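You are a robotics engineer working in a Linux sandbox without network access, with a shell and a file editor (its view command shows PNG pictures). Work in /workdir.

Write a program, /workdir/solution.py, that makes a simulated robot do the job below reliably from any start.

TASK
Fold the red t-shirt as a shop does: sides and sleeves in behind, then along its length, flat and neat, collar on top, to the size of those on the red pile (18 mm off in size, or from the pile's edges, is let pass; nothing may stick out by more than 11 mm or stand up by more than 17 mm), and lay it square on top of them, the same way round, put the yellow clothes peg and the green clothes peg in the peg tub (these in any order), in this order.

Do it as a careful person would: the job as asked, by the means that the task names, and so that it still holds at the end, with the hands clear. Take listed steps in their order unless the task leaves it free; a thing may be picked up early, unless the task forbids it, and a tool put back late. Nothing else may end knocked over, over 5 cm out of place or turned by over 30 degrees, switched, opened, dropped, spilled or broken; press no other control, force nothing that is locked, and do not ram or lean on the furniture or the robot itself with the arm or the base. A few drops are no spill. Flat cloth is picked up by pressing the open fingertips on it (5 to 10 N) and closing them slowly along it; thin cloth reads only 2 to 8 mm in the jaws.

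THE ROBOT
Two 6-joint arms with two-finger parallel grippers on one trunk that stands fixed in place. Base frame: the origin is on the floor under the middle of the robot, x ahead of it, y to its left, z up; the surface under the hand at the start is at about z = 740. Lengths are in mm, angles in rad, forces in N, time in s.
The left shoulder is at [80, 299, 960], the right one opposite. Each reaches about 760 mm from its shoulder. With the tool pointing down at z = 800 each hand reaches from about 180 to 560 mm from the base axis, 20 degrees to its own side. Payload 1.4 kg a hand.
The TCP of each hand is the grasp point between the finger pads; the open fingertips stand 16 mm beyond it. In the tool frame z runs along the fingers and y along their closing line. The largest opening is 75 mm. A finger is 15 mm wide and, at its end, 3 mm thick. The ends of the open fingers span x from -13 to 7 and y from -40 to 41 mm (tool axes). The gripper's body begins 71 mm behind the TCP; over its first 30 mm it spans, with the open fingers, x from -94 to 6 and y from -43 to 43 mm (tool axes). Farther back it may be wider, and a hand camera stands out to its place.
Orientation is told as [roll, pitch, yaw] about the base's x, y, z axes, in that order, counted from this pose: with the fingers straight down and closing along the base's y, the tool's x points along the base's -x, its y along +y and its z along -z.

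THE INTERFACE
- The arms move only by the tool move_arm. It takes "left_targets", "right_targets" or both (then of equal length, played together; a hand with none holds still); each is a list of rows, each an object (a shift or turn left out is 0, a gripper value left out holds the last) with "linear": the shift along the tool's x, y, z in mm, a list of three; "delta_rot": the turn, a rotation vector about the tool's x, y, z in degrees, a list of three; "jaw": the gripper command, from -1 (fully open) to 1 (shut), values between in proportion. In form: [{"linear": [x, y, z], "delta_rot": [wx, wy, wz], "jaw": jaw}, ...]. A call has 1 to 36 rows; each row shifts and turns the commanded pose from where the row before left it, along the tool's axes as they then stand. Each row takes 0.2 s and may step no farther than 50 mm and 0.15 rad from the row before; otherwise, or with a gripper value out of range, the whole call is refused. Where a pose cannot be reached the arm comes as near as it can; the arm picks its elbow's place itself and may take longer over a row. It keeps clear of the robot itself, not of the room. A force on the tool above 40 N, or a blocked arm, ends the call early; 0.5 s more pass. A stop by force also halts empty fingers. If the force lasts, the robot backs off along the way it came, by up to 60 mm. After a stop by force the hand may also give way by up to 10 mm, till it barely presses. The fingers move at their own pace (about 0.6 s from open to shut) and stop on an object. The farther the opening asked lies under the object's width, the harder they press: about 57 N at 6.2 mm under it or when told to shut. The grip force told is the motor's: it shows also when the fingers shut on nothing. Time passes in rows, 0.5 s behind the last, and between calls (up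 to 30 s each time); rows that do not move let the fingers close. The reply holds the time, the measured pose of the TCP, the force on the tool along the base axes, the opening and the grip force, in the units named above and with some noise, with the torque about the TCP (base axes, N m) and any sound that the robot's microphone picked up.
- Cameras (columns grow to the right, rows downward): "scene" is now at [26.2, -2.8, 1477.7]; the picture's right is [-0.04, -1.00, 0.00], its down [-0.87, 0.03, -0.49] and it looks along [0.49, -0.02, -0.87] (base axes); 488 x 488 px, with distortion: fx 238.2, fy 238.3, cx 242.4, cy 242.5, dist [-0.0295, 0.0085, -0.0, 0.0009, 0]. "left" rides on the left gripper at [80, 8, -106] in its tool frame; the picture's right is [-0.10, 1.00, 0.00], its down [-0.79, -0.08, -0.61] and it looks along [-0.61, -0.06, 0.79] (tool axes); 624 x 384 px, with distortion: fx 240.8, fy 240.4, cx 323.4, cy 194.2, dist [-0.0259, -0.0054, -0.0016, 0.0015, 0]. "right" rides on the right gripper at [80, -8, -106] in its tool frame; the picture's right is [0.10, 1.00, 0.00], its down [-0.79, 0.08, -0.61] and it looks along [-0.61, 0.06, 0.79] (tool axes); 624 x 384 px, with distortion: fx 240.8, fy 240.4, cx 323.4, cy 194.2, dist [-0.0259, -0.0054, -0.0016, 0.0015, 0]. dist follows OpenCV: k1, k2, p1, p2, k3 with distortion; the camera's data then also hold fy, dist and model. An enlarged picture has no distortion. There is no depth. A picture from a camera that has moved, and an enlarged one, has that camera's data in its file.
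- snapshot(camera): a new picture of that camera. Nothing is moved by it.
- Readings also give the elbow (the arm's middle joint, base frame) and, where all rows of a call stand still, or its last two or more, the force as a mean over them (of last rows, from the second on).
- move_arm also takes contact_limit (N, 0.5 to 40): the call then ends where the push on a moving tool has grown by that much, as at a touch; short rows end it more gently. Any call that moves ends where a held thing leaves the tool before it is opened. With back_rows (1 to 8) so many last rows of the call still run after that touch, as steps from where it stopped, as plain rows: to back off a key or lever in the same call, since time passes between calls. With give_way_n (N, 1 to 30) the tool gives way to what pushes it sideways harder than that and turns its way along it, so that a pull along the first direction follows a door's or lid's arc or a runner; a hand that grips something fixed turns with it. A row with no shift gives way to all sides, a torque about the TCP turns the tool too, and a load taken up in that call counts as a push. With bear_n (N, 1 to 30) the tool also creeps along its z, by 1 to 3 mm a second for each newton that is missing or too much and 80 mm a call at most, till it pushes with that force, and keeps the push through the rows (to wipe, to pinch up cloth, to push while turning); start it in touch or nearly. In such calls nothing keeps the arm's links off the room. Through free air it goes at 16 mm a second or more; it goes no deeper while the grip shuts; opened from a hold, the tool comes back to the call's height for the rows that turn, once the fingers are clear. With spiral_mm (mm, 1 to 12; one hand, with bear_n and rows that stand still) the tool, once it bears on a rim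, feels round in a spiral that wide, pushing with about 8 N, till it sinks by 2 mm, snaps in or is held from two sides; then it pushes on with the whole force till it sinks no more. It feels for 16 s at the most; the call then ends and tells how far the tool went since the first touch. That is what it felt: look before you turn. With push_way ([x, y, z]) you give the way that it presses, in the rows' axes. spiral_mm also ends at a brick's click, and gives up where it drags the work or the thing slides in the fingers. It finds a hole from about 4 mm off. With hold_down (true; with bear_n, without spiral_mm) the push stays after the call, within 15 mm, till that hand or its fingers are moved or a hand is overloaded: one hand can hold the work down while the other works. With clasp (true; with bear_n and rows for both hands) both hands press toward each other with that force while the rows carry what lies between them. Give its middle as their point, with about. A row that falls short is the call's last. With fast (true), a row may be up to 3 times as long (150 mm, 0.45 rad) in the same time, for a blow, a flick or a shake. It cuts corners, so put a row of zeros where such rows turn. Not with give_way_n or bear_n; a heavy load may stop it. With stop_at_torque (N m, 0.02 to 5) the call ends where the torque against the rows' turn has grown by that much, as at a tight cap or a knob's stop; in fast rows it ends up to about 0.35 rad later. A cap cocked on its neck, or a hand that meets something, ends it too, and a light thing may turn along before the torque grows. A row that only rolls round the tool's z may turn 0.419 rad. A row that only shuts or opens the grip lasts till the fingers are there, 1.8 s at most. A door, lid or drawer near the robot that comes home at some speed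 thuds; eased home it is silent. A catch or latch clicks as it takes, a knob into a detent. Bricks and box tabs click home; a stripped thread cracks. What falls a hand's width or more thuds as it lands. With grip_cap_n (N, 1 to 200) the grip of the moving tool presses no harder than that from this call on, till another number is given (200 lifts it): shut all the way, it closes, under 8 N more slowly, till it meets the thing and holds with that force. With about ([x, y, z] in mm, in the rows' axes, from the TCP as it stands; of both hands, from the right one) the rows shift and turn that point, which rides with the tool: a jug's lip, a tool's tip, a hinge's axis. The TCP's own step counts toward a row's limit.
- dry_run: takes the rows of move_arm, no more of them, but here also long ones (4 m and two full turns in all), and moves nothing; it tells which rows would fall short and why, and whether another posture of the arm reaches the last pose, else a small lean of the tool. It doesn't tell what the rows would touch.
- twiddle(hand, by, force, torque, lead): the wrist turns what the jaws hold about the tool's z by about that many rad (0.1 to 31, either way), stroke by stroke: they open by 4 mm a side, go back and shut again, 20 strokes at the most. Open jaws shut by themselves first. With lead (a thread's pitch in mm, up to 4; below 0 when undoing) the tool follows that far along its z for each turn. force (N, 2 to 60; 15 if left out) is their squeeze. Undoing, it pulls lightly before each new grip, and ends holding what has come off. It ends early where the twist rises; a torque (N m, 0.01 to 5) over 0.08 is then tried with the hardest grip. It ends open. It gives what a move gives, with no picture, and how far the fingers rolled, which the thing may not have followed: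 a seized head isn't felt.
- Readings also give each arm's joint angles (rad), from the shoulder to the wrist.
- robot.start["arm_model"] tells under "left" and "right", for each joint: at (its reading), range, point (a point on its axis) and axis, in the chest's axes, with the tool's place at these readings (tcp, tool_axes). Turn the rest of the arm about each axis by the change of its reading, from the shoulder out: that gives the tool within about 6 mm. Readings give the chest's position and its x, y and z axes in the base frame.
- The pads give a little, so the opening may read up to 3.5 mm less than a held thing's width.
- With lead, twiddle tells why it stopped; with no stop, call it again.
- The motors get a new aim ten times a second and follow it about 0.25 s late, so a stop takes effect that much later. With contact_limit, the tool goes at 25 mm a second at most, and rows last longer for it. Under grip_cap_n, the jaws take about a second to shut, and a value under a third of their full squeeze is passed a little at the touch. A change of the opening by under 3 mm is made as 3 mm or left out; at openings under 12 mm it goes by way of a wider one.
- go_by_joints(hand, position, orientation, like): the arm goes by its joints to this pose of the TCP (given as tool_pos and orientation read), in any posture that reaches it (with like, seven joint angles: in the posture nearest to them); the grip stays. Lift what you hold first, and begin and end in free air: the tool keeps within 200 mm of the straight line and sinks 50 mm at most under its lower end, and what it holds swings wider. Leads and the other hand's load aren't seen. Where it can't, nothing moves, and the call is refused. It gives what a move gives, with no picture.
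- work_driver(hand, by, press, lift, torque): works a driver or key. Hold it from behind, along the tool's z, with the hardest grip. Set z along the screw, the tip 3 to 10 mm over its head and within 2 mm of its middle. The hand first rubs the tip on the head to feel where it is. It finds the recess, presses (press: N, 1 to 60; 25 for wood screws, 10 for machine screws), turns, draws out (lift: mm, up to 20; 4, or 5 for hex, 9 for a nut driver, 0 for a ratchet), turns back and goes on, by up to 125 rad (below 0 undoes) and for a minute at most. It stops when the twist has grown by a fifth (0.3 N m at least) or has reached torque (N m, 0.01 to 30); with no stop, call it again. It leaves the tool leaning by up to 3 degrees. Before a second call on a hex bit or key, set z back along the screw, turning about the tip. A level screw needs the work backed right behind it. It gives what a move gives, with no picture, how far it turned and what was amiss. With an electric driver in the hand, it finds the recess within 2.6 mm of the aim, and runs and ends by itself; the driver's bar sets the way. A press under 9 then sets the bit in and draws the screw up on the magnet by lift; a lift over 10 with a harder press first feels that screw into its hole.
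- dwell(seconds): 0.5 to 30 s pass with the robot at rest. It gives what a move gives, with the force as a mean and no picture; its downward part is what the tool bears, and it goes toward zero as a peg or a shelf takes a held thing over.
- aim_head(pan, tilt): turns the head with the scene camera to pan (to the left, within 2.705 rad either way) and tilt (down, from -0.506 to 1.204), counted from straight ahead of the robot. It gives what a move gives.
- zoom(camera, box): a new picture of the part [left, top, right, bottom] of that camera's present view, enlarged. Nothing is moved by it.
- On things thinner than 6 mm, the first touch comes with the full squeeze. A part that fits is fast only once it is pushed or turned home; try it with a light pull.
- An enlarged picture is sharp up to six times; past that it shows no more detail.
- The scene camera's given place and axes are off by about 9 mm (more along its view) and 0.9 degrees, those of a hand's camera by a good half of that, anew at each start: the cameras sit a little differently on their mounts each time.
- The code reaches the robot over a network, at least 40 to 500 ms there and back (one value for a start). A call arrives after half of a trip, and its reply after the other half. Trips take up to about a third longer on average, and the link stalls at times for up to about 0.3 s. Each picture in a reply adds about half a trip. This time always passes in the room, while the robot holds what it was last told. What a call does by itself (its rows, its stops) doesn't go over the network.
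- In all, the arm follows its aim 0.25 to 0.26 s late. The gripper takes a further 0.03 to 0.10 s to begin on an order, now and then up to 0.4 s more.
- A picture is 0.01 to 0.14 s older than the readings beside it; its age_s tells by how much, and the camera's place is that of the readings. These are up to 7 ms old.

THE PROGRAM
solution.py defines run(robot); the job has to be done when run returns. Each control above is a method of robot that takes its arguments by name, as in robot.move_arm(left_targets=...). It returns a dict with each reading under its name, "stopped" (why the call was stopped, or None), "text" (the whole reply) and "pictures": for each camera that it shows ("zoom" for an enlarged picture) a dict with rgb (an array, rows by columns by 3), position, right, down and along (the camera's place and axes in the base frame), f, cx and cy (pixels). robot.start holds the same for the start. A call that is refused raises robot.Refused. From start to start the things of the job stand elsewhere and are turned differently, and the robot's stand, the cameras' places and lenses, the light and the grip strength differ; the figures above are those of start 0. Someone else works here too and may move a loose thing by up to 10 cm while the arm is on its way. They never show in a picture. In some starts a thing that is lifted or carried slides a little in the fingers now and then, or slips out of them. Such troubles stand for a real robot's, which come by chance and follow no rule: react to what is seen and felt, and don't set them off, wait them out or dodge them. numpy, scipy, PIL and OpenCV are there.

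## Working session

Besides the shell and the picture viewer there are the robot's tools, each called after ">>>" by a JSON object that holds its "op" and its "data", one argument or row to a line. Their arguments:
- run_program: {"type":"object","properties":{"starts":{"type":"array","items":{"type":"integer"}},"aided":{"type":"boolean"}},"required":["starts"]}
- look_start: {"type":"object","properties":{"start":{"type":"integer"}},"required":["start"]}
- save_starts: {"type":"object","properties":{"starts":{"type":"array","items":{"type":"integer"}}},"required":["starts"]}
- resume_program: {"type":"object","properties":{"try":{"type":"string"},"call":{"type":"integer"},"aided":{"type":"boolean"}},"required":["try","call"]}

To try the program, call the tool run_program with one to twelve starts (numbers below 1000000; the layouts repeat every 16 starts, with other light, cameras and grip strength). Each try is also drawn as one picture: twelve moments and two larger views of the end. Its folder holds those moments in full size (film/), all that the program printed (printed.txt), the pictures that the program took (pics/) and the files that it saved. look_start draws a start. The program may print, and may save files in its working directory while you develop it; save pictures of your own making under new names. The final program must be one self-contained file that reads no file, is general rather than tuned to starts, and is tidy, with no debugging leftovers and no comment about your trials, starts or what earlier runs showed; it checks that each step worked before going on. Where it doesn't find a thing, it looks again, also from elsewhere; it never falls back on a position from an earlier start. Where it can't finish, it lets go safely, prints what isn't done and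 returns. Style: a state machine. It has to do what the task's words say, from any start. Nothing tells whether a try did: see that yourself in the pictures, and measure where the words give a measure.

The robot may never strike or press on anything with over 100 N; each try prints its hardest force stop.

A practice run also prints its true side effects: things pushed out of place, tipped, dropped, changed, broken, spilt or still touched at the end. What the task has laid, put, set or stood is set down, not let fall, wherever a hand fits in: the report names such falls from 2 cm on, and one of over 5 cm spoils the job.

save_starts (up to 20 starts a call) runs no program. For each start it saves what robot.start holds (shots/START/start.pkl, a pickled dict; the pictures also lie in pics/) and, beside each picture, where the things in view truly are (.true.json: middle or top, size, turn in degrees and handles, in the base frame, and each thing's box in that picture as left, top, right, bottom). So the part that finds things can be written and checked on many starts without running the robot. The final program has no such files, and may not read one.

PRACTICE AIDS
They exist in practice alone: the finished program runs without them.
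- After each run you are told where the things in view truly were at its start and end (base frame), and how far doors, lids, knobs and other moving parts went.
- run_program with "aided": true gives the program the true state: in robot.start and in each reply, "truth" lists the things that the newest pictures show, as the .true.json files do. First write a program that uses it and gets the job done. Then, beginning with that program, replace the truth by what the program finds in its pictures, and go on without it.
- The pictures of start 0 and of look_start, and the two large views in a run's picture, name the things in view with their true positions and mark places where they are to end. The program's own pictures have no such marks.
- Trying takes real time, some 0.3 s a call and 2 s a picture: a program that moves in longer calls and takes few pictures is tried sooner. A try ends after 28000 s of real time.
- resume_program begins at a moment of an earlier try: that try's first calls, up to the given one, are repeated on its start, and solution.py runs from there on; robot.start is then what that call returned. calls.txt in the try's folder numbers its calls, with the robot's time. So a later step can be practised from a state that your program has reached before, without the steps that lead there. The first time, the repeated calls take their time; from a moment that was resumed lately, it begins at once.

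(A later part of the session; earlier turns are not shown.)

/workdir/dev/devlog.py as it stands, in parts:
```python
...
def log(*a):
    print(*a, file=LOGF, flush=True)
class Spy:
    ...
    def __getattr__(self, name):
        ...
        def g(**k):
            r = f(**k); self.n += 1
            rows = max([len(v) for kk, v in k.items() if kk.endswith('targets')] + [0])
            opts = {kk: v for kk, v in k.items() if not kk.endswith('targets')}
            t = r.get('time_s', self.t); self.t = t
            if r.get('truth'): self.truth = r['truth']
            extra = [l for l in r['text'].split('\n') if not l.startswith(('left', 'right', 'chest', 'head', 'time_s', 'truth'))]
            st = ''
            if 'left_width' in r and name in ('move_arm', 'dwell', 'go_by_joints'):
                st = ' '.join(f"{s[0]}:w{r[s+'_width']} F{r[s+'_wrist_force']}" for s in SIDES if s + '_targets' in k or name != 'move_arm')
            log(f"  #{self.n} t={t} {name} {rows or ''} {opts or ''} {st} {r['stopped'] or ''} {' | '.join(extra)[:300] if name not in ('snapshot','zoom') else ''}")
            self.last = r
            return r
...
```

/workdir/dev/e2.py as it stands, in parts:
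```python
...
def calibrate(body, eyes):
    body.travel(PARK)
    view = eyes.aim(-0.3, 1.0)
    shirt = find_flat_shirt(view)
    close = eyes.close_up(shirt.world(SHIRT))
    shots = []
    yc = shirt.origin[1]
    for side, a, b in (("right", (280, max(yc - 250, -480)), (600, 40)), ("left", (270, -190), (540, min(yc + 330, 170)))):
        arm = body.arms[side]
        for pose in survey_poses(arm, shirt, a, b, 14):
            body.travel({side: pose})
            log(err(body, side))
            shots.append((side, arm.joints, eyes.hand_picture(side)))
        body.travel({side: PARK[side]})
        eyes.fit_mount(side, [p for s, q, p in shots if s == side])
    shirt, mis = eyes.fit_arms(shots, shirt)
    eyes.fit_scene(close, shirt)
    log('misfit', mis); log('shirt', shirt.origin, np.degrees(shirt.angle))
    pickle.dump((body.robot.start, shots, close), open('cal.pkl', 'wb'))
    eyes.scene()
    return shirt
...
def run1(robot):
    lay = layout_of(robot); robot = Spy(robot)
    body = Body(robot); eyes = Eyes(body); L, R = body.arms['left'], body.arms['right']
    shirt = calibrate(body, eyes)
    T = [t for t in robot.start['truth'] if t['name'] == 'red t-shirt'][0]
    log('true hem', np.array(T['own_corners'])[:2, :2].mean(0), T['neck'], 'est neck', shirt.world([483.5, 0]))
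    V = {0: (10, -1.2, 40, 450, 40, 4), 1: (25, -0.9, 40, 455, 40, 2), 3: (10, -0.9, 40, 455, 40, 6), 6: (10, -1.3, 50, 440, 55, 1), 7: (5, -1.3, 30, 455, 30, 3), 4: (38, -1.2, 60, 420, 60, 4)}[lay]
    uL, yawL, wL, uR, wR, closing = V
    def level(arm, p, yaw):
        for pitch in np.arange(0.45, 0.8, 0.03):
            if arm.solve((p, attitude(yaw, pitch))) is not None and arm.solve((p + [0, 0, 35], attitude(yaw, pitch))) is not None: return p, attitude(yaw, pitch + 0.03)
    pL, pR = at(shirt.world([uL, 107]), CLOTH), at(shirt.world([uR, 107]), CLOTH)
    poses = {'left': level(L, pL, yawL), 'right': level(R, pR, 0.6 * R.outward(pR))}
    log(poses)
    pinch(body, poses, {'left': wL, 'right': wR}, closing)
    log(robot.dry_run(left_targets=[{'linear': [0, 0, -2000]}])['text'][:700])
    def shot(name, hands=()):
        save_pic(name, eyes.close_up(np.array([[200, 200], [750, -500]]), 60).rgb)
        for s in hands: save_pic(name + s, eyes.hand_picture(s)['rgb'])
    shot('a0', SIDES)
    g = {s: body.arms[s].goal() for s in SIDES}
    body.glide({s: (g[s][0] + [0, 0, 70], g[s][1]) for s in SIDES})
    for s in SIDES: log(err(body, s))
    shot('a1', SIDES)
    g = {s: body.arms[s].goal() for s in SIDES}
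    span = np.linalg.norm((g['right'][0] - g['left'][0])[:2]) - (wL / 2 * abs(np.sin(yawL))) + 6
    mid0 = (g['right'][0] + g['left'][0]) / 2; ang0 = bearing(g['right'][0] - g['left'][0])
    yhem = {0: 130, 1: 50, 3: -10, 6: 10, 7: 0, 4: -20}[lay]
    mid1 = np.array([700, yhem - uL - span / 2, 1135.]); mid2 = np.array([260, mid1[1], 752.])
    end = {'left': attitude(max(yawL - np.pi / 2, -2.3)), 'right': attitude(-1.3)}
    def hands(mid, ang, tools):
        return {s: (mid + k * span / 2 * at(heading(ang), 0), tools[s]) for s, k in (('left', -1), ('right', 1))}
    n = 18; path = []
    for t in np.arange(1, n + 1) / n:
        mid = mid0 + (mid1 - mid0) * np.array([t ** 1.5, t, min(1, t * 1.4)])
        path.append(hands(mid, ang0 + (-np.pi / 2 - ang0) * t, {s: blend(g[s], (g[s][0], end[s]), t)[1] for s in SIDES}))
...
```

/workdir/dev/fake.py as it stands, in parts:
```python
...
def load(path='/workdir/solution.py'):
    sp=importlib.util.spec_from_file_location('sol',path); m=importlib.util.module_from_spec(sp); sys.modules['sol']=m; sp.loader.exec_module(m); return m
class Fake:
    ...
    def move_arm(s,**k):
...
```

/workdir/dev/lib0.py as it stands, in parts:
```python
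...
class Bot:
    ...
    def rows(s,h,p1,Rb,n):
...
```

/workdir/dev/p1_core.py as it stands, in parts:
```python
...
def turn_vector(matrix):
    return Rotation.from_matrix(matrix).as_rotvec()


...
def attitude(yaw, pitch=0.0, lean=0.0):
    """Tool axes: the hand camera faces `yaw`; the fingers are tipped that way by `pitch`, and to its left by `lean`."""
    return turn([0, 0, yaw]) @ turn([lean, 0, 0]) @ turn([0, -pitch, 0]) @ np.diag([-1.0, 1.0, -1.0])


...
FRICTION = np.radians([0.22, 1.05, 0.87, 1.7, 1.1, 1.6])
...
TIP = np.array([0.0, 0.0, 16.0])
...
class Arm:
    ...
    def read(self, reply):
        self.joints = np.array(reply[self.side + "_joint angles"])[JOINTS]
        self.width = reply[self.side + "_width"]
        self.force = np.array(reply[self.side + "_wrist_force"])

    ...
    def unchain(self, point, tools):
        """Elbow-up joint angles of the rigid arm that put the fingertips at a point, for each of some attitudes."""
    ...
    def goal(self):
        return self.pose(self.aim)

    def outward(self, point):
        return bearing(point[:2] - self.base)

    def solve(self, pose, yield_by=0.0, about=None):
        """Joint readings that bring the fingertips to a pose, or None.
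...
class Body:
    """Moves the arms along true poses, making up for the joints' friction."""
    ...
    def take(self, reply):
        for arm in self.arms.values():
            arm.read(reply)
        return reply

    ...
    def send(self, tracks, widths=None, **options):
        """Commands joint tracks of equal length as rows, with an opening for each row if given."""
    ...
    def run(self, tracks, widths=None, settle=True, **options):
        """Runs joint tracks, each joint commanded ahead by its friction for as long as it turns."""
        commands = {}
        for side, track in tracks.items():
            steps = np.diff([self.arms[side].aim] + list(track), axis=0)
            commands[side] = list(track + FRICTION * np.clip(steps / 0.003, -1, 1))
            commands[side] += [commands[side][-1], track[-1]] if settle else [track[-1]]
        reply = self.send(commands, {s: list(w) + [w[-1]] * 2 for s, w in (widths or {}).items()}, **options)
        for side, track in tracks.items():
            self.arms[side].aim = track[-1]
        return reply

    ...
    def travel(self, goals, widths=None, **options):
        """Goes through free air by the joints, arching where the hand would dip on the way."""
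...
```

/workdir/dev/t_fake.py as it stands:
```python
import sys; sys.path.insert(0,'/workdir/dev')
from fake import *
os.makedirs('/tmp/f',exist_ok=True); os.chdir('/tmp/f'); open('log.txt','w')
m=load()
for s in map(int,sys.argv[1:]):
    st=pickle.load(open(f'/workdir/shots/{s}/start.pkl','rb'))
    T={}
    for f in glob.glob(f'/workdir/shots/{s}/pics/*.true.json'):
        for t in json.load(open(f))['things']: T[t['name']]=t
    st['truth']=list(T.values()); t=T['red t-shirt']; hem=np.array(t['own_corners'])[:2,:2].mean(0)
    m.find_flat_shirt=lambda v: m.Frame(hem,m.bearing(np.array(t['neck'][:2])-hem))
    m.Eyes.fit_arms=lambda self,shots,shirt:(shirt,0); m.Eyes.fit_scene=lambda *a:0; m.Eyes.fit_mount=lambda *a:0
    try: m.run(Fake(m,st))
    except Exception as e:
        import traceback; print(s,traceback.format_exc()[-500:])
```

```bash
cd /workdir; cat runs/008_start0/log.txt | cut -c1-400; for s in 1 3 4 6 7; do tail -3 runs/008_start$s/log.txt | head -1 | cut -c1-500; done
```

```text
  #1 t=4.0 move_arm 17  l:w75.0 F[0.2, 0.4, 0.4] r:w75.0 F[-0.9, 0.4, -0.5]  
  #2 t=5.3 aim_head  {'pan': -0.3, 'tilt': 1.0}   
  #3 t=5.3 snapshot  {'camera': 'scene'}   
  #4 t=5.3 zoom  {'camera': 'scene', 'box': [133, 176, 324, 368]}   
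  #5 t=9.1 move_arm 14  r:w75.0 F[4.0, 1.0, 1.7]  
right err [-2.8  3.4 -3.8] dq [ 0.4  0.7 -0.4  0.8 -0.2 -0.2]
  #6 t=9.1 snapshot  {'camera': 'right'}   
  #7 t=11.7 move_arm 9  r:w75.0 F[-2.9, -0.4, -0.8]  
right err [ 1.  -1.8  1.5] dq [-0.1  0.2 -0.7  0.4  0.2 -0.4]
  #8 t=11.7 snapshot  {'camera': 'right'}   
  #9 t=14.6 move_arm 11  r:w75.0 F[-1.4, -0.7, -0.2]  
right err [-5.2 -0.8  1.2] dq [ 0.3 -0.3  0.2  0.9  0.   0.7]
  #10 t=14.6 snapshot  {'camera': 'right'}   
  #11 t=17.8 move_arm 12  r:w75.0 F[-2.7, -0.2, -0.6]  
right err [ 2.5 -4.3  0.5] dq [-0.3 -1.2  2.1 -1.9  0.4 -0.1]
  #12 t=17.8 snapshot  {'camera': 'right'}   
  #13 t=20.2 move_arm 8  r:w75.0 F[-0.8, 0.5, -0.8]  
right err [-2.8  4.6 -5.8] dq [ 0.5  0.7  0.1 -0.3 -0.4  0.6]
  #14 t=20.2 snapshot  {'camera': 'right'}   
  #15 t=22.6 move_arm 8  r:w75.0 F[3.2, 2.2, 1.3]  
right err [-1.6 -1.4  2.3] dq [-0.1  0.2 -0.9  1.2 -0.2 -0.6]
  #16 t=22.6 snapshot  {'camera': 'right'}   
  #17 t=26.7 move_arm 17  r:w75.0 F[0.2, 0.6, -0.2]  
right err [-0.6  1.2 -3.2] dq [ 0.3  0.3  0.6 -0.8  0.  -0.1]
  #18 t=26.7 snapshot  {'camera': 'right'}   
  #19 t=31.1 move_arm 17  r:w75.0 F[-6.9, -1.1, -0.9]  
right err [3.1 0.1 8.7] dq [-0.2 -0.9  0.  -0.3 -0.2  0.2]
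  #20 t=31.1 snapshot  {'camera': 'right'}   
  #21 t=34.6 move_arm 14  r:w75.0 F[1.1, 0.1, -0.2]  
right err [ 0.6 -3.6 -1.7] dq [-0.5 -0.   0.4 -0.4  0.2 -1. ]
  #22 t=34.6 snapshot  {'camera': 'right'}   
  #23 t=36.6 move_arm 6  r:w75.0 F[-0.1, 0.0, -0.4]  
right err [4.1 0.9 2.5] dq [-0.  -0.1 -0.4 -0.3  0.2 -0.1]
  #24 t=36.6 snapshot  {'camera': 'right'}   
  #25 t=39.1 move_arm 9  r:w75.0 F[0.5, 0.9, 0.1]  
right err [-0.4  0.7  0.8] dq [ 0.2 -0.2  0.1 -0.   0.1 -0.1]
  #26 t=39.1 snapshot  {'camera': 'right'}   
  #27 t=42.1 move_arm 11  r:w75.0 F[-0.5, -0.2, -0.5]  
right err [2.1 1.7 1.3] dq [-0.1  0.1 -0.5 -0.1 -0.4 -0. ]
  #28 t=42.1 snapshot  {'camera': 'right'}   
  #29 t=44.6 move_arm 9  r:w75.0 F[4.1, 1.0, -0.5]  
right err [ 2.7 -2.9 -4.5] dq [-0.3  1.2 -0.8  0.1  0.4 -0.3]
  #30 t=44.6 snapshot  {'camera': 'right'}   
  #31 t=46.8 move_arm 10  r:w75.0 F[-4.5, -4.5, -0.2]  
trouble a hand could not go all the way
  #24 t=37.0 snapshot  {'camera': 'right'}   
  #28 t=38.0 snapshot  {'camera': 'right'}   
  #30 t=39.8 snapshot  {'camera': 'right'}   
  #28 t=47.3 snapshot  {'camera': 'right'}   
  #24 t=37.5 snapshot  {'camera': 'right'}   
```

```bash
cd /workdir; tail -4 runs/008_start0/calls.txt | cut -c1-1800; grep -rn "out of reach" --include=printed.txt runs | head -5 | cut -c1-600; python3 - <<'E'
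import pickle
for s in (0,4,6,12,15,2):
    st,L=pickle.load(open(f'/workdir/runs/007_start{s}/log.pkl','rb'))
    for k,h,v in L:
        if k=='move' and v['bad']: print(s,h,v['p'].round(),v['bad'])
print([v for k,h,v in L if k=='scene'][0].keys())
E
```

```text
29 44.6 s move_arm
30 44.7 s snapshot
31 46.8 s move_arm
32 46.9 s snapshot
runs/006_start12/printed.txt:5:   ! right hand out of reach, approached as far as the arm can: row 13 (row 13: the arm can't take that pose from this posture; short by 36.0 mm and 0.07 rad)
runs/003_start0/printed.txt:18:right hand out of reach, approached as far as the arm can: row 12 (row 12: joint 4 at its end (1 is at the shoulder); short by 25.0 mm and 0.035 rad)
runs/004_start0/printed.txt:9:   ! right hand out of reach, approached as far as the arm can: row 7 (row 7: the arm would meet the robot's body; short by 0.0 mm and 0.0 rad)
runs/004_start0/printed.txt:12:   ! right hand out of reach, approached as far as the arm can: row 1 (row 1: the arm would meet the robot's body; short by 0.0 mm and 0.0 rad)
dict_keys(['stopped', 'text', 'taken', 'truth', 'pictures'])
```

```bash
cd /workdir; python3 - <<'E'
s=open('dev/devlog.py').read()
s=s.replace("l.startswith(('left', 'right', 'chest'","l.startswith(('left_', 'right_', 'left joints', 'right joints', 'chest'")
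open('dev/devlog.py','w').write(s)
E
cat > dev/e3.py <<'E'
PARK = {"left": (np.array([270., 200, 930]), attitude(-0.3)), "right": (np.array([230., -520, 930]), attitude(-0.7))}
def run(robot):
    robot = Spy(robot); body = Body(robot); L, R = body.arms['left'], body.arms['right']
    log(robot.dry_run(right_targets=[{'linear': [0, 0, -2000]}])['text'])
    log(robot.dry_run(right_targets=[{'linear': [200, 0, 0]}])['text'])
    log(robot.dry_run(right_targets=[{'linear': [-20, 0, 0]}]))
    body.travel(PARK)
    def rpy(M): return Rotation.from_matrix(M @ np.diag([-1., 1, -1])).as_euler('xyz').tolist()
    for p, M in (([400, -300, 900], attitude(0, .2)), ([400, -300, 900], attitude(0, .2)), ([403, -300, 905], attitude(0.02, .2))):
        r = robot.go_by_joints(hand='right', position=p, orientation=rpy(M)); body.take(r)
        log(p, rpy(M), r['right_tool_pos'], r['right_orientation'])
        r = robot.move_arm(right_targets=[{}]); log(r['right_tool_pos'], r['right_orientation'])
    R.command = (np.array(p, float), M); R.aim = R.unchain(p + M @ TIP, M[None])[0]
    def dry(p, M):
        c = R.command
        tcp = p - M @ TIP
        t = robot._r.dry_run(right_targets=[{'linear': (c[1].T @ (tcp - c[0])).tolist(), 'delta_rot': np.degrees(turn_vector(c[1].T @ M)).tolist()}])['text']
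        return t
    for y in (-100, -500):
      for yaw, pitch in ((0, 0), (0, .5), (.8, 0), (.8, .5), (1.5, 0), (1.5, .5)):
        for z in (745, 790, 840, 900):
            yw = yaw * (1 if y > -300 else -1)
            lo, hi = 100, 420
            for _ in range(5):
                x = (lo + hi) / 2
                t = dry(np.array([x, y, z]), attitude(yw, pitch))
                if 'short' in t and 'row 1' in t: lo = x; why = t
                else: hi = x
            log(y, yw, pitch, z, 'xmin', hi, why[:90].replace('\n', ' '))
    D = []; rng = np.random.default_rng(1)
    for i in range(36):
        p = np.array([rng.uniform(330, 580), rng.uniform(-480, -100), rng.uniform(830, 950)])
        q1 = R.solve((p, attitude(R.outward(p) + rng.uniform(-1, 1), rng.uniform(0, .4))), 0.8)
        if q1 is None: continue
        q0 = R.aim; n = int(max(np.abs(q1 - q0).max() / .12, np.linalg.norm(p - R.goal()[0]) / 38)) + 2
        t = np.arange(1, n + 1) / n
        if i % 2: t = np.r_[1 - (1 - np.arange(1, n + 3) / (n + 2)) ** 2]
        tr = q0 + t[:, None] * (q1 - q0)
        ff = FRICTION * np.sign(q1 - q0) * (0.5 if i % 4 > 1 else 1)
        body.send({'right': list(tr + ff) + [q1 + ff, q1]}); R.aim = q1
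        D.append((i % 4, q0, q1, R.joints))
    pickle.dump(D, open('d.pkl', 'wb'))
E
cat dev/p1_core.py dev/devlog.py dev/e3.py > solution.py; python3 dev/t_fake.py 0
```

```text
0 Traceback (most recent call last):
  File "/workdir/dev/t_fake.py", line 13, in <module>
    try: m.run(Fake(m,st))
         ~~~~~^^^^^^^^^^^^
  File "/workdir/solution.py", line 652, in run
    log(y, yw, pitch, z, 'xmin', hi, why[:90].replace('\n', ' '))
                                     ^^^
UnboundLocalError: cannot access local variable 'why' where it is not associated with a value
```

```bash
cd /workdir; sed -i 's/lo, hi = 100, 420/lo, hi = 100, 420; why=""/' dev/e3.py; cat dev/p1_core.py dev/devlog.py dev/e3.py > solution.py; python3 dev/t_fake.py 0
```

```text
(no output)
```

>>> {"op": "run_program", "data": {
  "starts": [0,7]
}}

```text
start 0: the program crashed; ended at 0 s after 1 calls; force stops 0; side effects: none; picture: runs/009_start0/film.png
truly, at the start (base frame, mm): red t-shirt middle [457.0, -104.0, 742.0], its own corners (two of the hem, then the upper outer ends) [[197.0, 78.0, 742.0], [197.0, -286.0, 743.0], [584.0, -378.0, 742.0], [584.0, 170.0, 742.0]], the middle of its top edge [681.0, -104.0, 742.0], 100% lying open; yellow clothes peg middle [304.0, 363.0, 748.0], turned 162.0 degrees; tub top [435.0, 290.0, 744.0], turned -90.0 degrees; green clothes peg middle [339.0, 225.0, 748.0], turned -67.0 degrees; peg tub middle [435.0, 290.0, 760.0], turned -90.0 degrees
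truly, at the end (base frame, mm): red t-shirt middle [457.0, -104.0, 742.0], its own corners (two of the hem, then the upper outer ends) [[197.0, 78.0, 742.0], [197.0, -286.0, 743.0], [584.0, -378.0, 742.0], [584.0, 170.0, 742.0]], the middle of its top edge [681.0, -104.0, 742.0], 100% lying open; yellow clothes peg middle [304.0, 363.0, 748.0], turned 162.0 degrees; tub top [435.0, 290.0, 744.0], turned -90.0 degrees; green clothes peg middle [339.0, 225.0, 748.0], turned -67.0 degrees; peg tub middle [435.0, 290.0, 760.0], turned -90.0 degrees
Traceback (most recent call last):
  File "solution.py", line 627, in run
    log(robot.dry_run(right_targets=[{'linear': [0, 0, -2000]}])['text'])
        ~~~~~~~~~~~~~^^^^^^^^^^^^^^^^^^^^^^^^^^^^^^^^^^^^^^^^^^^
  File "solution.py", line 600, in g
    r = f(**k); self.n += 1
Refused: -2000 is not a number from -1500 to 1500

start 7: the program crashed; ended at 0 s after 1 calls; force stops 0; side effects: none; picture: runs/009_start7/film.png
truly, at the start (base frame, mm): red t-shirt middle [459.0, -194.0, 742.0], its own corners (two of the hem, then the upper outer ends) [[196.0, -17.0, 742.0], [203.0, -382.0, 743.0], [591.0, -466.0, 743.0], [580.0, 83.0, 742.0]], the middle of its top edge [683.0, -189.0, 742.0], 100% lying open; yellow clothes peg middle [282.0, 242.0, 748.0], turned 173.0 degrees; tub top [435.0, 190.0, 744.0], turned -90.0 degrees; green clothes peg middle [350.0, 44.0, 748.0], turned -141.0 degrees; peg tub middle [435.0, 190.0, 760.0], turned -90.0 degrees
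truly, at the end (base frame, mm): red t-shirt middle [459.0, -194.0, 742.0], its own corners (two of the hem, then the upper outer ends) [[196.0, -17.0, 742.0], [203.0, -382.0, 743.0], [591.0, -466.0, 743.0], [580.0, 83.0, 742.0]], the middle of its top edge [683.0, -189.0, 742.0], 100% lying open; yellow clothes peg middle [282.0, 242.0, 748.0], turned 173.0 degrees; tub top [435.0, 190.0, 744.0], turned -90.0 degrees; green clothes peg middle [350.0, 44.0, 748.0], turned -141.0 degrees; peg tub middle [435.0, 190.0, 760.0], turned -90.0 degrees
Traceback (most recent call last):
  File "solution.py", line 627, in run
    log(robot.dry_run(right_targets=[{'linear': [0, 0, -2000]}])['text'])
        ~~~~~~~~~~~~~^^^^^^^^^^^^^^^^^^^^^^^^^^^^^^^^^^^^^^^^^^^
  File "solution.py", line 600, in g
    r = f(**k); self.n += 1
Refused: -2000 is not a number from -1500 to 1500
```

```bash
cd /workdir; sed -i 's/0, 0, -2000/0, 0, -1400/' dev/e3.py dev/e2.py; cat dev/p1_core.py dev/devlog.py dev/e3.py > solution.py
```

```text
(no output)
```

>>> {"op": "run_program", "data": {
  "starts": [0],
  "aided": true
}}

```text
start 0: the program ran to its end; ended at 158 s after 286 calls; force stops 0; side effects: none; picture: runs/010_start0/film.png
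truly, at the start (base frame, mm): red t-shirt middle [457.0, -104.0, 742.0], its own corners (two of the hem, then the upper outer ends) [[197.0, 78.0, 742.0], [197.0, -286.0, 743.0], [584.0, -378.0, 742.0], [584.0, 170.0, 742.0]], the middle of its top edge [681.0, -104.0, 742.0], 100% lying open; yellow clothes peg middle [304.0, 363.0, 748.0], turned 162.0 degrees; tub top [435.0, 290.0, 744.0], turned -90.0 degrees; green clothes peg middle [339.0, 225.0, 748.0], turned -67.0 degrees; peg tub middle [435.0, 290.0, 760.0], turned -90.0 degrees
truly, at the end (base frame, mm): red t-shirt middle [457.0, -104.0, 742.0], its own corners (two of the hem, then the upper outer ends) [[197.0, 78.0, 742.0], [197.0, -286.0, 743.0], [584.0, -378.0, 742.0], [584.0, 170.0, 742.0]], the middle of its top edge [681.0, -104.0, 742.0], 100% lying open; yellow clothes peg middle [304.0, 363.0, 748.0], turned 162.0 degrees; tub top [435.0, 290.0, 744.0], turned -90.0 degrees; green clothes peg middle [339.0, 225.0, 748.0], turned -67.0 degrees; folded red t-shirt middle [363.0, -525.0, 771.0], turned -91.0 degrees; folded red t-shirt middle [360.0, -534.0, 750.0], turned -93.0 degrees; peg tub middle [435.0, 290.0, 760.0], turned -90.0 degrees
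```

```bash
cd /workdir; grep -v "move_arm" runs/010_start0/log.txt | cut -c1-330 | head -90
```

```text
  #1 t=0.0 dry_run 1    right hand would fall short: row 1 (row 1: joint 4 at its end (1 is at the shoulder); short by 1352.0 mm and 0.0 rad; no clear posture reaches the last pose from here)
right hand would fall short: row 1 (row 1: joint 4 at its end (1 is at the shoulder); short by 1352.0 mm and 0.0 rad; no clear posture reaches the last pose from here)
  #2 t=0.0 dry_run 1    right hand would fall short: row 1 (row 1: the arm would meet the robot's body; short by 17.0 mm and 0.0 rad; no clear posture reaches the last pose from here; it does with the tool turned by [-0.192, 0.175, 0.0] rad about the base axes)
right hand would fall short: row 1 (row 1: the arm would meet the robot's body; short by 17.0 mm and 0.0 rad; no clear posture reaches the last pose from here; it does with the tool turned by [-0.192, 0.175, 0.0] rad about the base axes)
  #3 t=0.0 dry_run 1    every row is in reach
{'stopped': None, 'text': 'every row is in reach', 'every row is in reach': '', 'truth': [{'name': 'red t-shirt', 'centre': [457.0, -104.0, 742.0], 'corners': [[584.0, -378.0, 742.0], [584.0, 170.0, 742.0], [197.0, 78.0, 742.0], [197.0, -286.0, 743.0]], 'top_z': 748.0, 'own_corners': [[197.0, 78.0, 742.0], [197.0, -286.0, 743.0]
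  #5 t=5.7 go_by_joints  {'hand': 'right', 'position': [400, -300, 900], 'orientation': [0.0, -0.19999999999999973, 0.0]} l:w75.0 F[0.2, -0.3, 0.0] r:w75.0 F[-0.6, 0.3, 1.6]  
[400, -300, 900] [0.0, -0.19999999999999973, 0.0] [400.2, -298.7, 908.3] [0.004, -0.209, 0.019]
[402.1, -298.3, 908.2] [0.005, -0.217, 0.012]
  #7 t=7.3 go_by_joints  {'hand': 'right', 'position': [400, -300, 900], 'orientation': [0.0, -0.19999999999999973, 0.0]} l:w75.0 F[1.1, -0.7, 0.6] r:w75.0 F[-0.4, -0.1, 1.7]  
[400, -300, 900] [0.0, -0.19999999999999973, 0.0] [402.1, -298.4, 908.1] [0.005, -0.215, 0.012]
[402.0, -298.4, 908.0] [0.005, -0.215, 0.011]
  #9 t=8.9 go_by_joints  {'hand': 'right', 'position': [403, -300, 905], 'orientation': [-1.734723475976807e-18, -0.19999999999999996, 0.020000000000000004]} l:w75.0 F[-0.5, 0.3, 1.1] r:w75.0 F[-4.0, -0.1, -0.2]  
[403, -300, 905] [-1.734723475976807e-18, -0.19999999999999996, 0.020000000000000004] [401.4, -298.2, 906.1] [0.003, -0.208, 0.014]
[401.4, -298.3, 906.1] [0.003, -0.208, 0.014]
-100 0 0 745 xmin 170.0 right hand would fall short: row 1 (row 1: the arm would meet the robot's body; short by 1
-100 0 0 790 xmin 170.0 right hand would fall short: row 1 (row 1: the arm would meet the robot's body; short by 1
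-100 0 0 840 xmin 170.0 right hand would fall short: row 1 (row 1: the arm would meet the robot's body; short by 1
-100 0 0 900 xmin 110.0 
-100 0 0.5 745 xmin 330.0 right hand would fall short: row 1 (row 1: the arm would meet the robot's body; short by 4
-100 0 0.5 790 xmin 320.0 right hand would fall short: row 1 (row 1: the arm would meet the robot's body; short by 3
-100 0 0.5 840 xmin 180.0 right hand would fall short: row 1 (row 1: the arm would meet the robot's body; short by 1
-100 0 0.5 900 xmin 110.0 
-100 0.8 0 745 xmin 220.0 right hand would fall short: row 1 (row 1: the arm would meet the robot's body; short by 5
-100 0.8 0 790 xmin 220.0 right hand would fall short: row 1 (row 1: the arm would meet the robot's body; short by 5
-100 0.8 0 840 xmin 200.0 right hand would fall short: row 1 (row 1: the arm would meet the robot's body; short by 1
-100 0.8 0 900 xmin 110.0 
-100 0.8 0.5 745 xmin 280.0 right hand would fall short: row 1 (row 1: the arm would meet the robot's body; short by 1
-100 0.8 0.5 790 xmin 270.0 right hand would fall short: row 1 (row 1: the arm would meet the robot's body; short by 8
-100 0.8 0.5 840 xmin 210.0 right hand would fall short: row 1 (row 1: the arm would meet the robot's body; short by 1
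-100 0.8 0.5 900 xmin 150.0 right hand would fall short: row 1 (row 1: the arm would meet the robot's body; short by 6
-100 1.5 0 745 xmin 230.0 right hand would fall short: row 1 (row 1: the arm would meet the robot's body; short by 1
-100 1.5 0 790 xmin 230.0 right hand would fall short: row 1 (row 1: the arm would meet the robot's body; short by 1
-100 1.5 0 840 xmin 210.0 right hand would fall short: row 1 (row 1: the arm would meet the robot's body; short by 1
-100 1.5 0 900 xmin 110.0 
-100 1.5 0.5 745 xmin 230.0 right hand would fall short: row 1 (row 1: the arm would meet the robot's body; short by 2
-100 1.5 0.5 790 xmin 230.0 right hand would fall short: row 1 (row 1: the arm would meet the robot's body; short by 1
-100 1.5 0.5 840 xmin 210.0 right hand would fall short: row 1 (row 1: the arm would meet the robot's body; short by 1
-100 1.5 0.5 900 xmin 120.0 right hand would fall short: row 1 (row 1: the arm would meet the robot's body; short by 5
-500 0 0 745 xmin 170.0 right hand would fall short: row 1 (row 1: the arm would meet the robot's body; short by 1
-500 0 0 790 xmin 170.0 right hand would fall short: row 1 (row 1: the arm would meet the robot's body; short by 1
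-500 0 0 840 xmin 150.0 right hand would fall short: row 1 (row 1: the arm would meet the robot's body; short by 4
-500 0 0 900 xmin 110.0 
-500 0 0.5 745 xmin 200.0 right hand would fall short: row 1 (row 1: the arm would meet the robot's body; short by 2
-500 0 0.5 790 xmin 200.0 right hand would fall short: row 1 (row 1: the arm would meet the robot's body; short by 2
-500 0 0.5 840 xmin 160.0 right hand would fall short: row 1 (row 1: the arm would meet the robot's body; short by 3
-500 0 0.5 900 xmin 110.0 
-500 -0.8 0 745 xmin 110.0 
-500 -0.8 0 790 xmin 110.0 
-500 -0.8 0 840 xmin 110.0 
-500 -0.8 0 900 xmin 110.0 
-500 -0.8 0.5 745 xmin 290.0 right hand would fall short: row 1 (row 1: the arm would meet the robot's body; short by 2
-500 -0.8 0.5 790 xmin 280.0 right hand would fall short: row 1 (row 1: the arm would meet the robot's body; short by 7
-500 -0.8 0.5 840 xmin 140.0 right hand would fall short: row 1 (row 1: the arm would meet the robot's body; short by 1
-500 -0.8 0.5 900 xmin 110.0 
-500 -1.5 0 745 xmin 110.0 
-500 -1.5 0 790 xmin 110.0 
-500 -1.5 0 840 xmin 110.0 
-500 -1.5 0 900 xmin 110.0 
-500 -1.5 0.5 745 xmin 200.0 right hand would fall short: row 1 (row 1: the arm would meet the robot's body; short by 6
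-500 -1.5 0.5 790 xmin 200.0 right hand would fall short: row 1 (row 1: the arm would meet the robot's body; short by 8
-500 -1.5 0.5 840 xmin 140.0 right hand would fall short: row 1 (row 1: the arm would meet the robot's body; short by 8
-500 -1.5 0.5 900 xmin 140.0 right hand would fall short: row 1 (row 1: the arm would meet the robot's body; short by 5
```

```bash
cd /workdir; python3 - <<'E'
import pickle,numpy as np
np.set_printoptions(precision=2,suppress=True,linewidth=200)
D=pickle.load(open('runs/010_start0/d.pkl','rb'))
for k in range(4):
    X=np.array([np.degrees(j-q1)*np.sign(q1-q0) for m,q0,q1,j in D if m==k]); Y=np.array([np.degrees(j-q1) for m,q0,q1,j in D if m==k])
    print(k,'over',X.mean(0),'sd',X.std(0),'bias',Y.mean(0))
for m,q0,q1,j in D[:16]: print(m,np.degrees(q1-q0).round(),np.degrees(j-q1))
E
cat > dev/e3.py <<'E'
import re
def run(robot):
    raw=robot; robot = Spy(robot); body = Body(robot); L, R = body.arms['left'], body.arms['right']
    def dry(poses):
        c = R.command; rows=[]
        for p,M in poses:
            tcp = np.array(p,float) - M @ TIP
            rows.append({'linear': (c[1].T @ (tcp - c[0])).tolist(), 'delta_rot': np.degrees(turn_vector(c[1].T @ M)).tolist()}); c=(tcp,M)
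        return raw.dry_run(right_targets=rows)['text']
    y=-100
    for yaw in (0,.4,.8,1.2,1.57,2.0):
        for pitch in (-.2,0,.25,.5):
            out=[]
            for z in (742,780,820,870):
                M=attitude(yaw,pitch); t=dry([([380,y,z],M),([100,y,z],M)])
                m=re.search(r'\(row (\d): (.*?); short by ([\d.]+) mm',t)
                out.append(f"{100+float(m[3]):.0f}{'' if 'body' in m[2] and m[1]=='2' else '?'+m[1]+m[2][:9]}" if m else 'free')
            log(yaw,pitch,out)
E
cat dev/p1_core.py dev/devlog.py dev/e3.py > solution.py
```

```text
0 over [-0.1  -0.23  0.03  0.71  0.08  0.15] sd [0.14 0.6  0.63 0.45 0.11 0.22] bias [-0.04  0.36 -0.46  0.33 -0.04  0.09]
1 over [-0.25 -0.45  0.16  0.84  0.27  0.57] sd [0.1  0.52 0.93 0.43 0.18 0.15] bias [ 0.03  0.64 -0.42 -0.14  0.1   0.03]
2 over [-0.19 -0.42  0.15 -0.32 -0.37 -0.44] sd [0.17 0.95 1.51 0.77 0.19 0.13] bias [-0.04  0.41 -0.46  0.19  0.25  0.2 ]
3 over [-0.3  -0.8  -0.09  0.12 -0.22 -0.09] sd [0.18 0.58 0.94 0.47 0.11 0.15] bias [ 0.    0.8  -0.64  0.13  0.03  0.07]
0 [ 27.  25. -30.  10.  -5. -48.] [-0.17  0.37 -0.59  0.94 -0.19 -0.17]
1 [-6. -2. -3.  9.  5. 44.] [0.25 0.62 0.11 0.42 0.24 0.44]
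2 [-16.   8. -13.  -1.  -4. -26.] [ 0.08 -1.11  0.55 -0.33  0.44  0.57]
3 [-25. -14.  22.  -7.   7.  63.] [ 0.44  0.93 -0.11 -0.25 -0.09  0.1 ]
0 [  8.   3.  -7.  -3. -22. -88.] [-0.32 -0.3   0.17 -0.71  0.06  0.03]
1 [ 18.  -5.  14. -14.  33.  95.] [-0.43  0.69  0.17 -0.88 -0.05  0.35]
2 [-25.  -3.  -6.  14. -22. -70.] [ 0.11  1.05  0.74 -0.05  0.66  0.56]
3 [  0.  27. -43.  10.   7.  35.] [ 0.11 -0.62 -0.08 -0.11  0.   -0.02]
0 [ 38. -24.  40. -15.   9.  23.] [-0.05  1.54 -1.3  -0.   -0.08  0.14]
1 [-16. -12.  13.   2.   3.  13.] [ 0.18  0.85 -0.41  0.87  0.35  0.47]
2 [ 13.  29. -33.  14. -15. -73.] [-0.27 -0.81  0.92 -0.56  0.14  0.46]
3 [ 10. -40.  42.  -7.  -5.  -9.] [-0.24  0.72  0.02 -0.36  0.3  -0.02]
0 [-56.   6.  -1. -15.  -1.  16.] [-0.04 -0.01 -0.44 -1.12 -0.02  0.62]
1 [ 10.  -7.   9.  -3.  -5. -10.] [-0.27  0.02  0.2  -0.75 -0.33 -0.77]
2 [19. -5. -2. 12. 15. 44.] [-0.46  1.01  0.32 -0.56 -0.56 -0.53]
3 [ 12.  -9.   9.  -2. -15. -47.] [-0.19  0.86 -0.57 -0.37  0.26  0.28]
```

>>> {"op": "run_program", "data": {
  "starts": [0],
  "aided": true
}}

```text
start 0: the program ran to its end; ended at 9 s after 96 calls; force stops 0; side effects: none; picture: runs/011_start0/film.png
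truly, at the start (base frame, mm): red t-shirt middle [457.0, -104.0, 742.0], its own corners (two of the hem, then the upper outer ends) [[197.0, 78.0, 742.0], [197.0, -286.0, 743.0], [584.0, -378.0, 742.0], [584.0, 170.0, 742.0]], the middle of its top edge [681.0, -104.0, 742.0], 100% lying open; yellow clothes peg middle [304.0, 363.0, 748.0], turned 162.0 degrees; tub top [435.0, 290.0, 744.0], turned -90.0 degrees; green clothes peg middle [339.0, 225.0, 748.0], turned -67.0 degrees; peg tub middle [435.0, 290.0, 760.0], turned -90.0 degrees
truly, at the end (base frame, mm): red t-shirt middle [457.0, -104.0, 742.0], its own corners (two of the hem, then the upper outer ends) [[197.0, 78.0, 742.0], [197.0, -286.0, 743.0], [584.0, -378.0, 742.0], [584.0, 170.0, 742.0]], the middle of its top edge [681.0, -104.0, 742.0], 100% lying open; yellow clothes peg middle [304.0, 363.0, 748.0], turned 162.0 degrees; tub top [435.0, 290.0, 744.0], turned -90.0 degrees; green clothes peg middle [339.0, 225.0, 748.0], turned -67.0 degrees; peg tub middle [435.0, 290.0, 760.0], turned -90.0 degrees
```

```bash
cd /workdir; cat runs/011_start0/log.txt
```

```text
0 -0.2 ['161', '169', '171', 'free']
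0 0 ['172', '172', '171', 'free']
0 0.25 ['297', '192', '182', 'free']
0 0.5 ['320', '320', '193', 'free']
0.4 -0.2 ['182', '185', '186', 'free']
0.4 0 ['195', '195', '190', 'free']
0.4 0.25 ['288', '212', '199', 'free']
0.4 0.5 ['308', '308', '211', 'free']
0.8 -0.2 ['205', '205', '199', 'free']
0.8 0 ['214', '214', '205', 'free']
0.8 0.25 ['257', '227', '213', 'free']
0.8 0.5 ['274', '274', '223', 'free']
1.2 -0.2 ['221', '221', '209', 'free']
1.2 0 ['225', '225', '212', 'free']
1.2 0.25 ['233', '233', '217', 'free']
1.2 0.5 ['239', '239', '223', '159']
1.57 -0.2 ['227', '227', '217', 'free']
1.57 0 ['227', '227', '213', 'free']
1.57 0.25 ['227', '227', '214', 'free']
1.57 0.5 ['227', '227', '216', '106']
2.0 -0.2 ['263', '263', '232', 'free']
2.0 0 ['256', '256', '220', 'free']
2.0 0.25 ['247', '237', '213', 'free']
2.0 0.5 ['238', '223', '207', 'free']
```

```bash
cd /workdir; python3 - <<'E'
s=open('dev/e2.py').read()
a=s.index("    V = {0:"); b=s.index("    pL, pR =")
s=s[:a]+'''    V = {0: (55, -1.2, 0, 40, 450, 40, 4), 1: (35, -0.3, 0, 40, 455, 40, 2), 2: (8, -1.3, .45, 40, 455, 40, 4), 5: (5, -1.3, .45, 30, 440, 55, 1), 3: (25, -1.3, .45, 40, 455, 30, 6), 7: (55, -1.3, .3, 60, 420, 60, 4)}[lay]
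    uL, yawL, pitchL, wL, uR, wR, closing = V
    def level(arm, p, yaw, p0=0.):
        for pitch in np.arange(p0, 0.8, 0.03):
            if arm.solve((p, attitude(yaw, pitch))) is not None and arm.solve((p + [0, 0, 35], attitude(yaw, pitch))) is not None: return p, attitude(yaw, pitch + 0.03 * (pitch > 0))
'''+s[b:]
s=s.replace("level(L, pL, yawL)","level(L, pL, yawL, pitchL)")
s=s.replace("{0: 130, 1: 50, 3: -10, 6: 10, 7: 0, 4: -20}","{0: 130, 1: 50, 3: -10, 2: -50, 7: 0, 5: -50}")
s=s.replace("    log(robot.dry_run(left_targets=[{'linear': [0, 0, -1400]}])['text'][:700])\n","")
s=s.replace("(280, max(yc - 250, -480)), (600, 40)), (\"left\", (270, -190), (540,","(320, max(yc - 250, -480)), (600, 40)), (\"left\", (310, -190), (540,")
s=s.replace("np.array([270., 200, 930]), attitude(-0.3)","np.array([290., 190, 930]), attitude(-0.3)").replace("np.array([230., -520, 930]), attitude(-0.7)","np.array([250., -520, 930]), attitude(-0.7)")
s=s.replace("    shirt = calibrate(body, eyes)\n","    if lay > 8: return hyst(body)\n    shirt = calibrate(body, eyes)\n")
s+='''
def hyst(body):
    R = body.arms['right']; D = []
    for p, M in (([350, -250, 800], attitude(0.5, 0.1)), ([620, -150, 830], attitude(0.2, 0.65)), ([450, -400, 1050], attitude(-1.2, 0.4, 0.7))):
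        body.travel({'right': (np.array(p, float), M)}); q0 = R.aim; d = []
        for k in list(range(0, 7)) + list(range(5, -7, -1)) + list(range(-5, 3)):
            q = q0 + np.radians(0.5 * k) * np.array([0.4, 1, -1, 1.3, 1, 1.3])
            body.send({'right': [q]}); d.append((q, R.joints))
        R.aim = q; D.append(d)
    pickle.dump(D, open('h.pkl', 'wb'))
'''
open('dev/e2.py','w').write(s)
s=open('dev/p1_core.py').read()
s=s.replace("steps = np.diff([self.arms[side].aim] + list(track), axis=0)","steps = np.diff([self.arms[side].joints] + list(track), axis=0)")
open('dev/p1_core.py','w').write(s)
E
cat dev/p1_core.py dev/devlog.py dev/e2.py > solution.py; python3 dev/t_fake.py 0 1 2 3 5 7 9
```

```text
t 108.1
t 106.10000000000005
t 106.7
t 108.9
t 109.30000000000004
t 115.70000000000003
```

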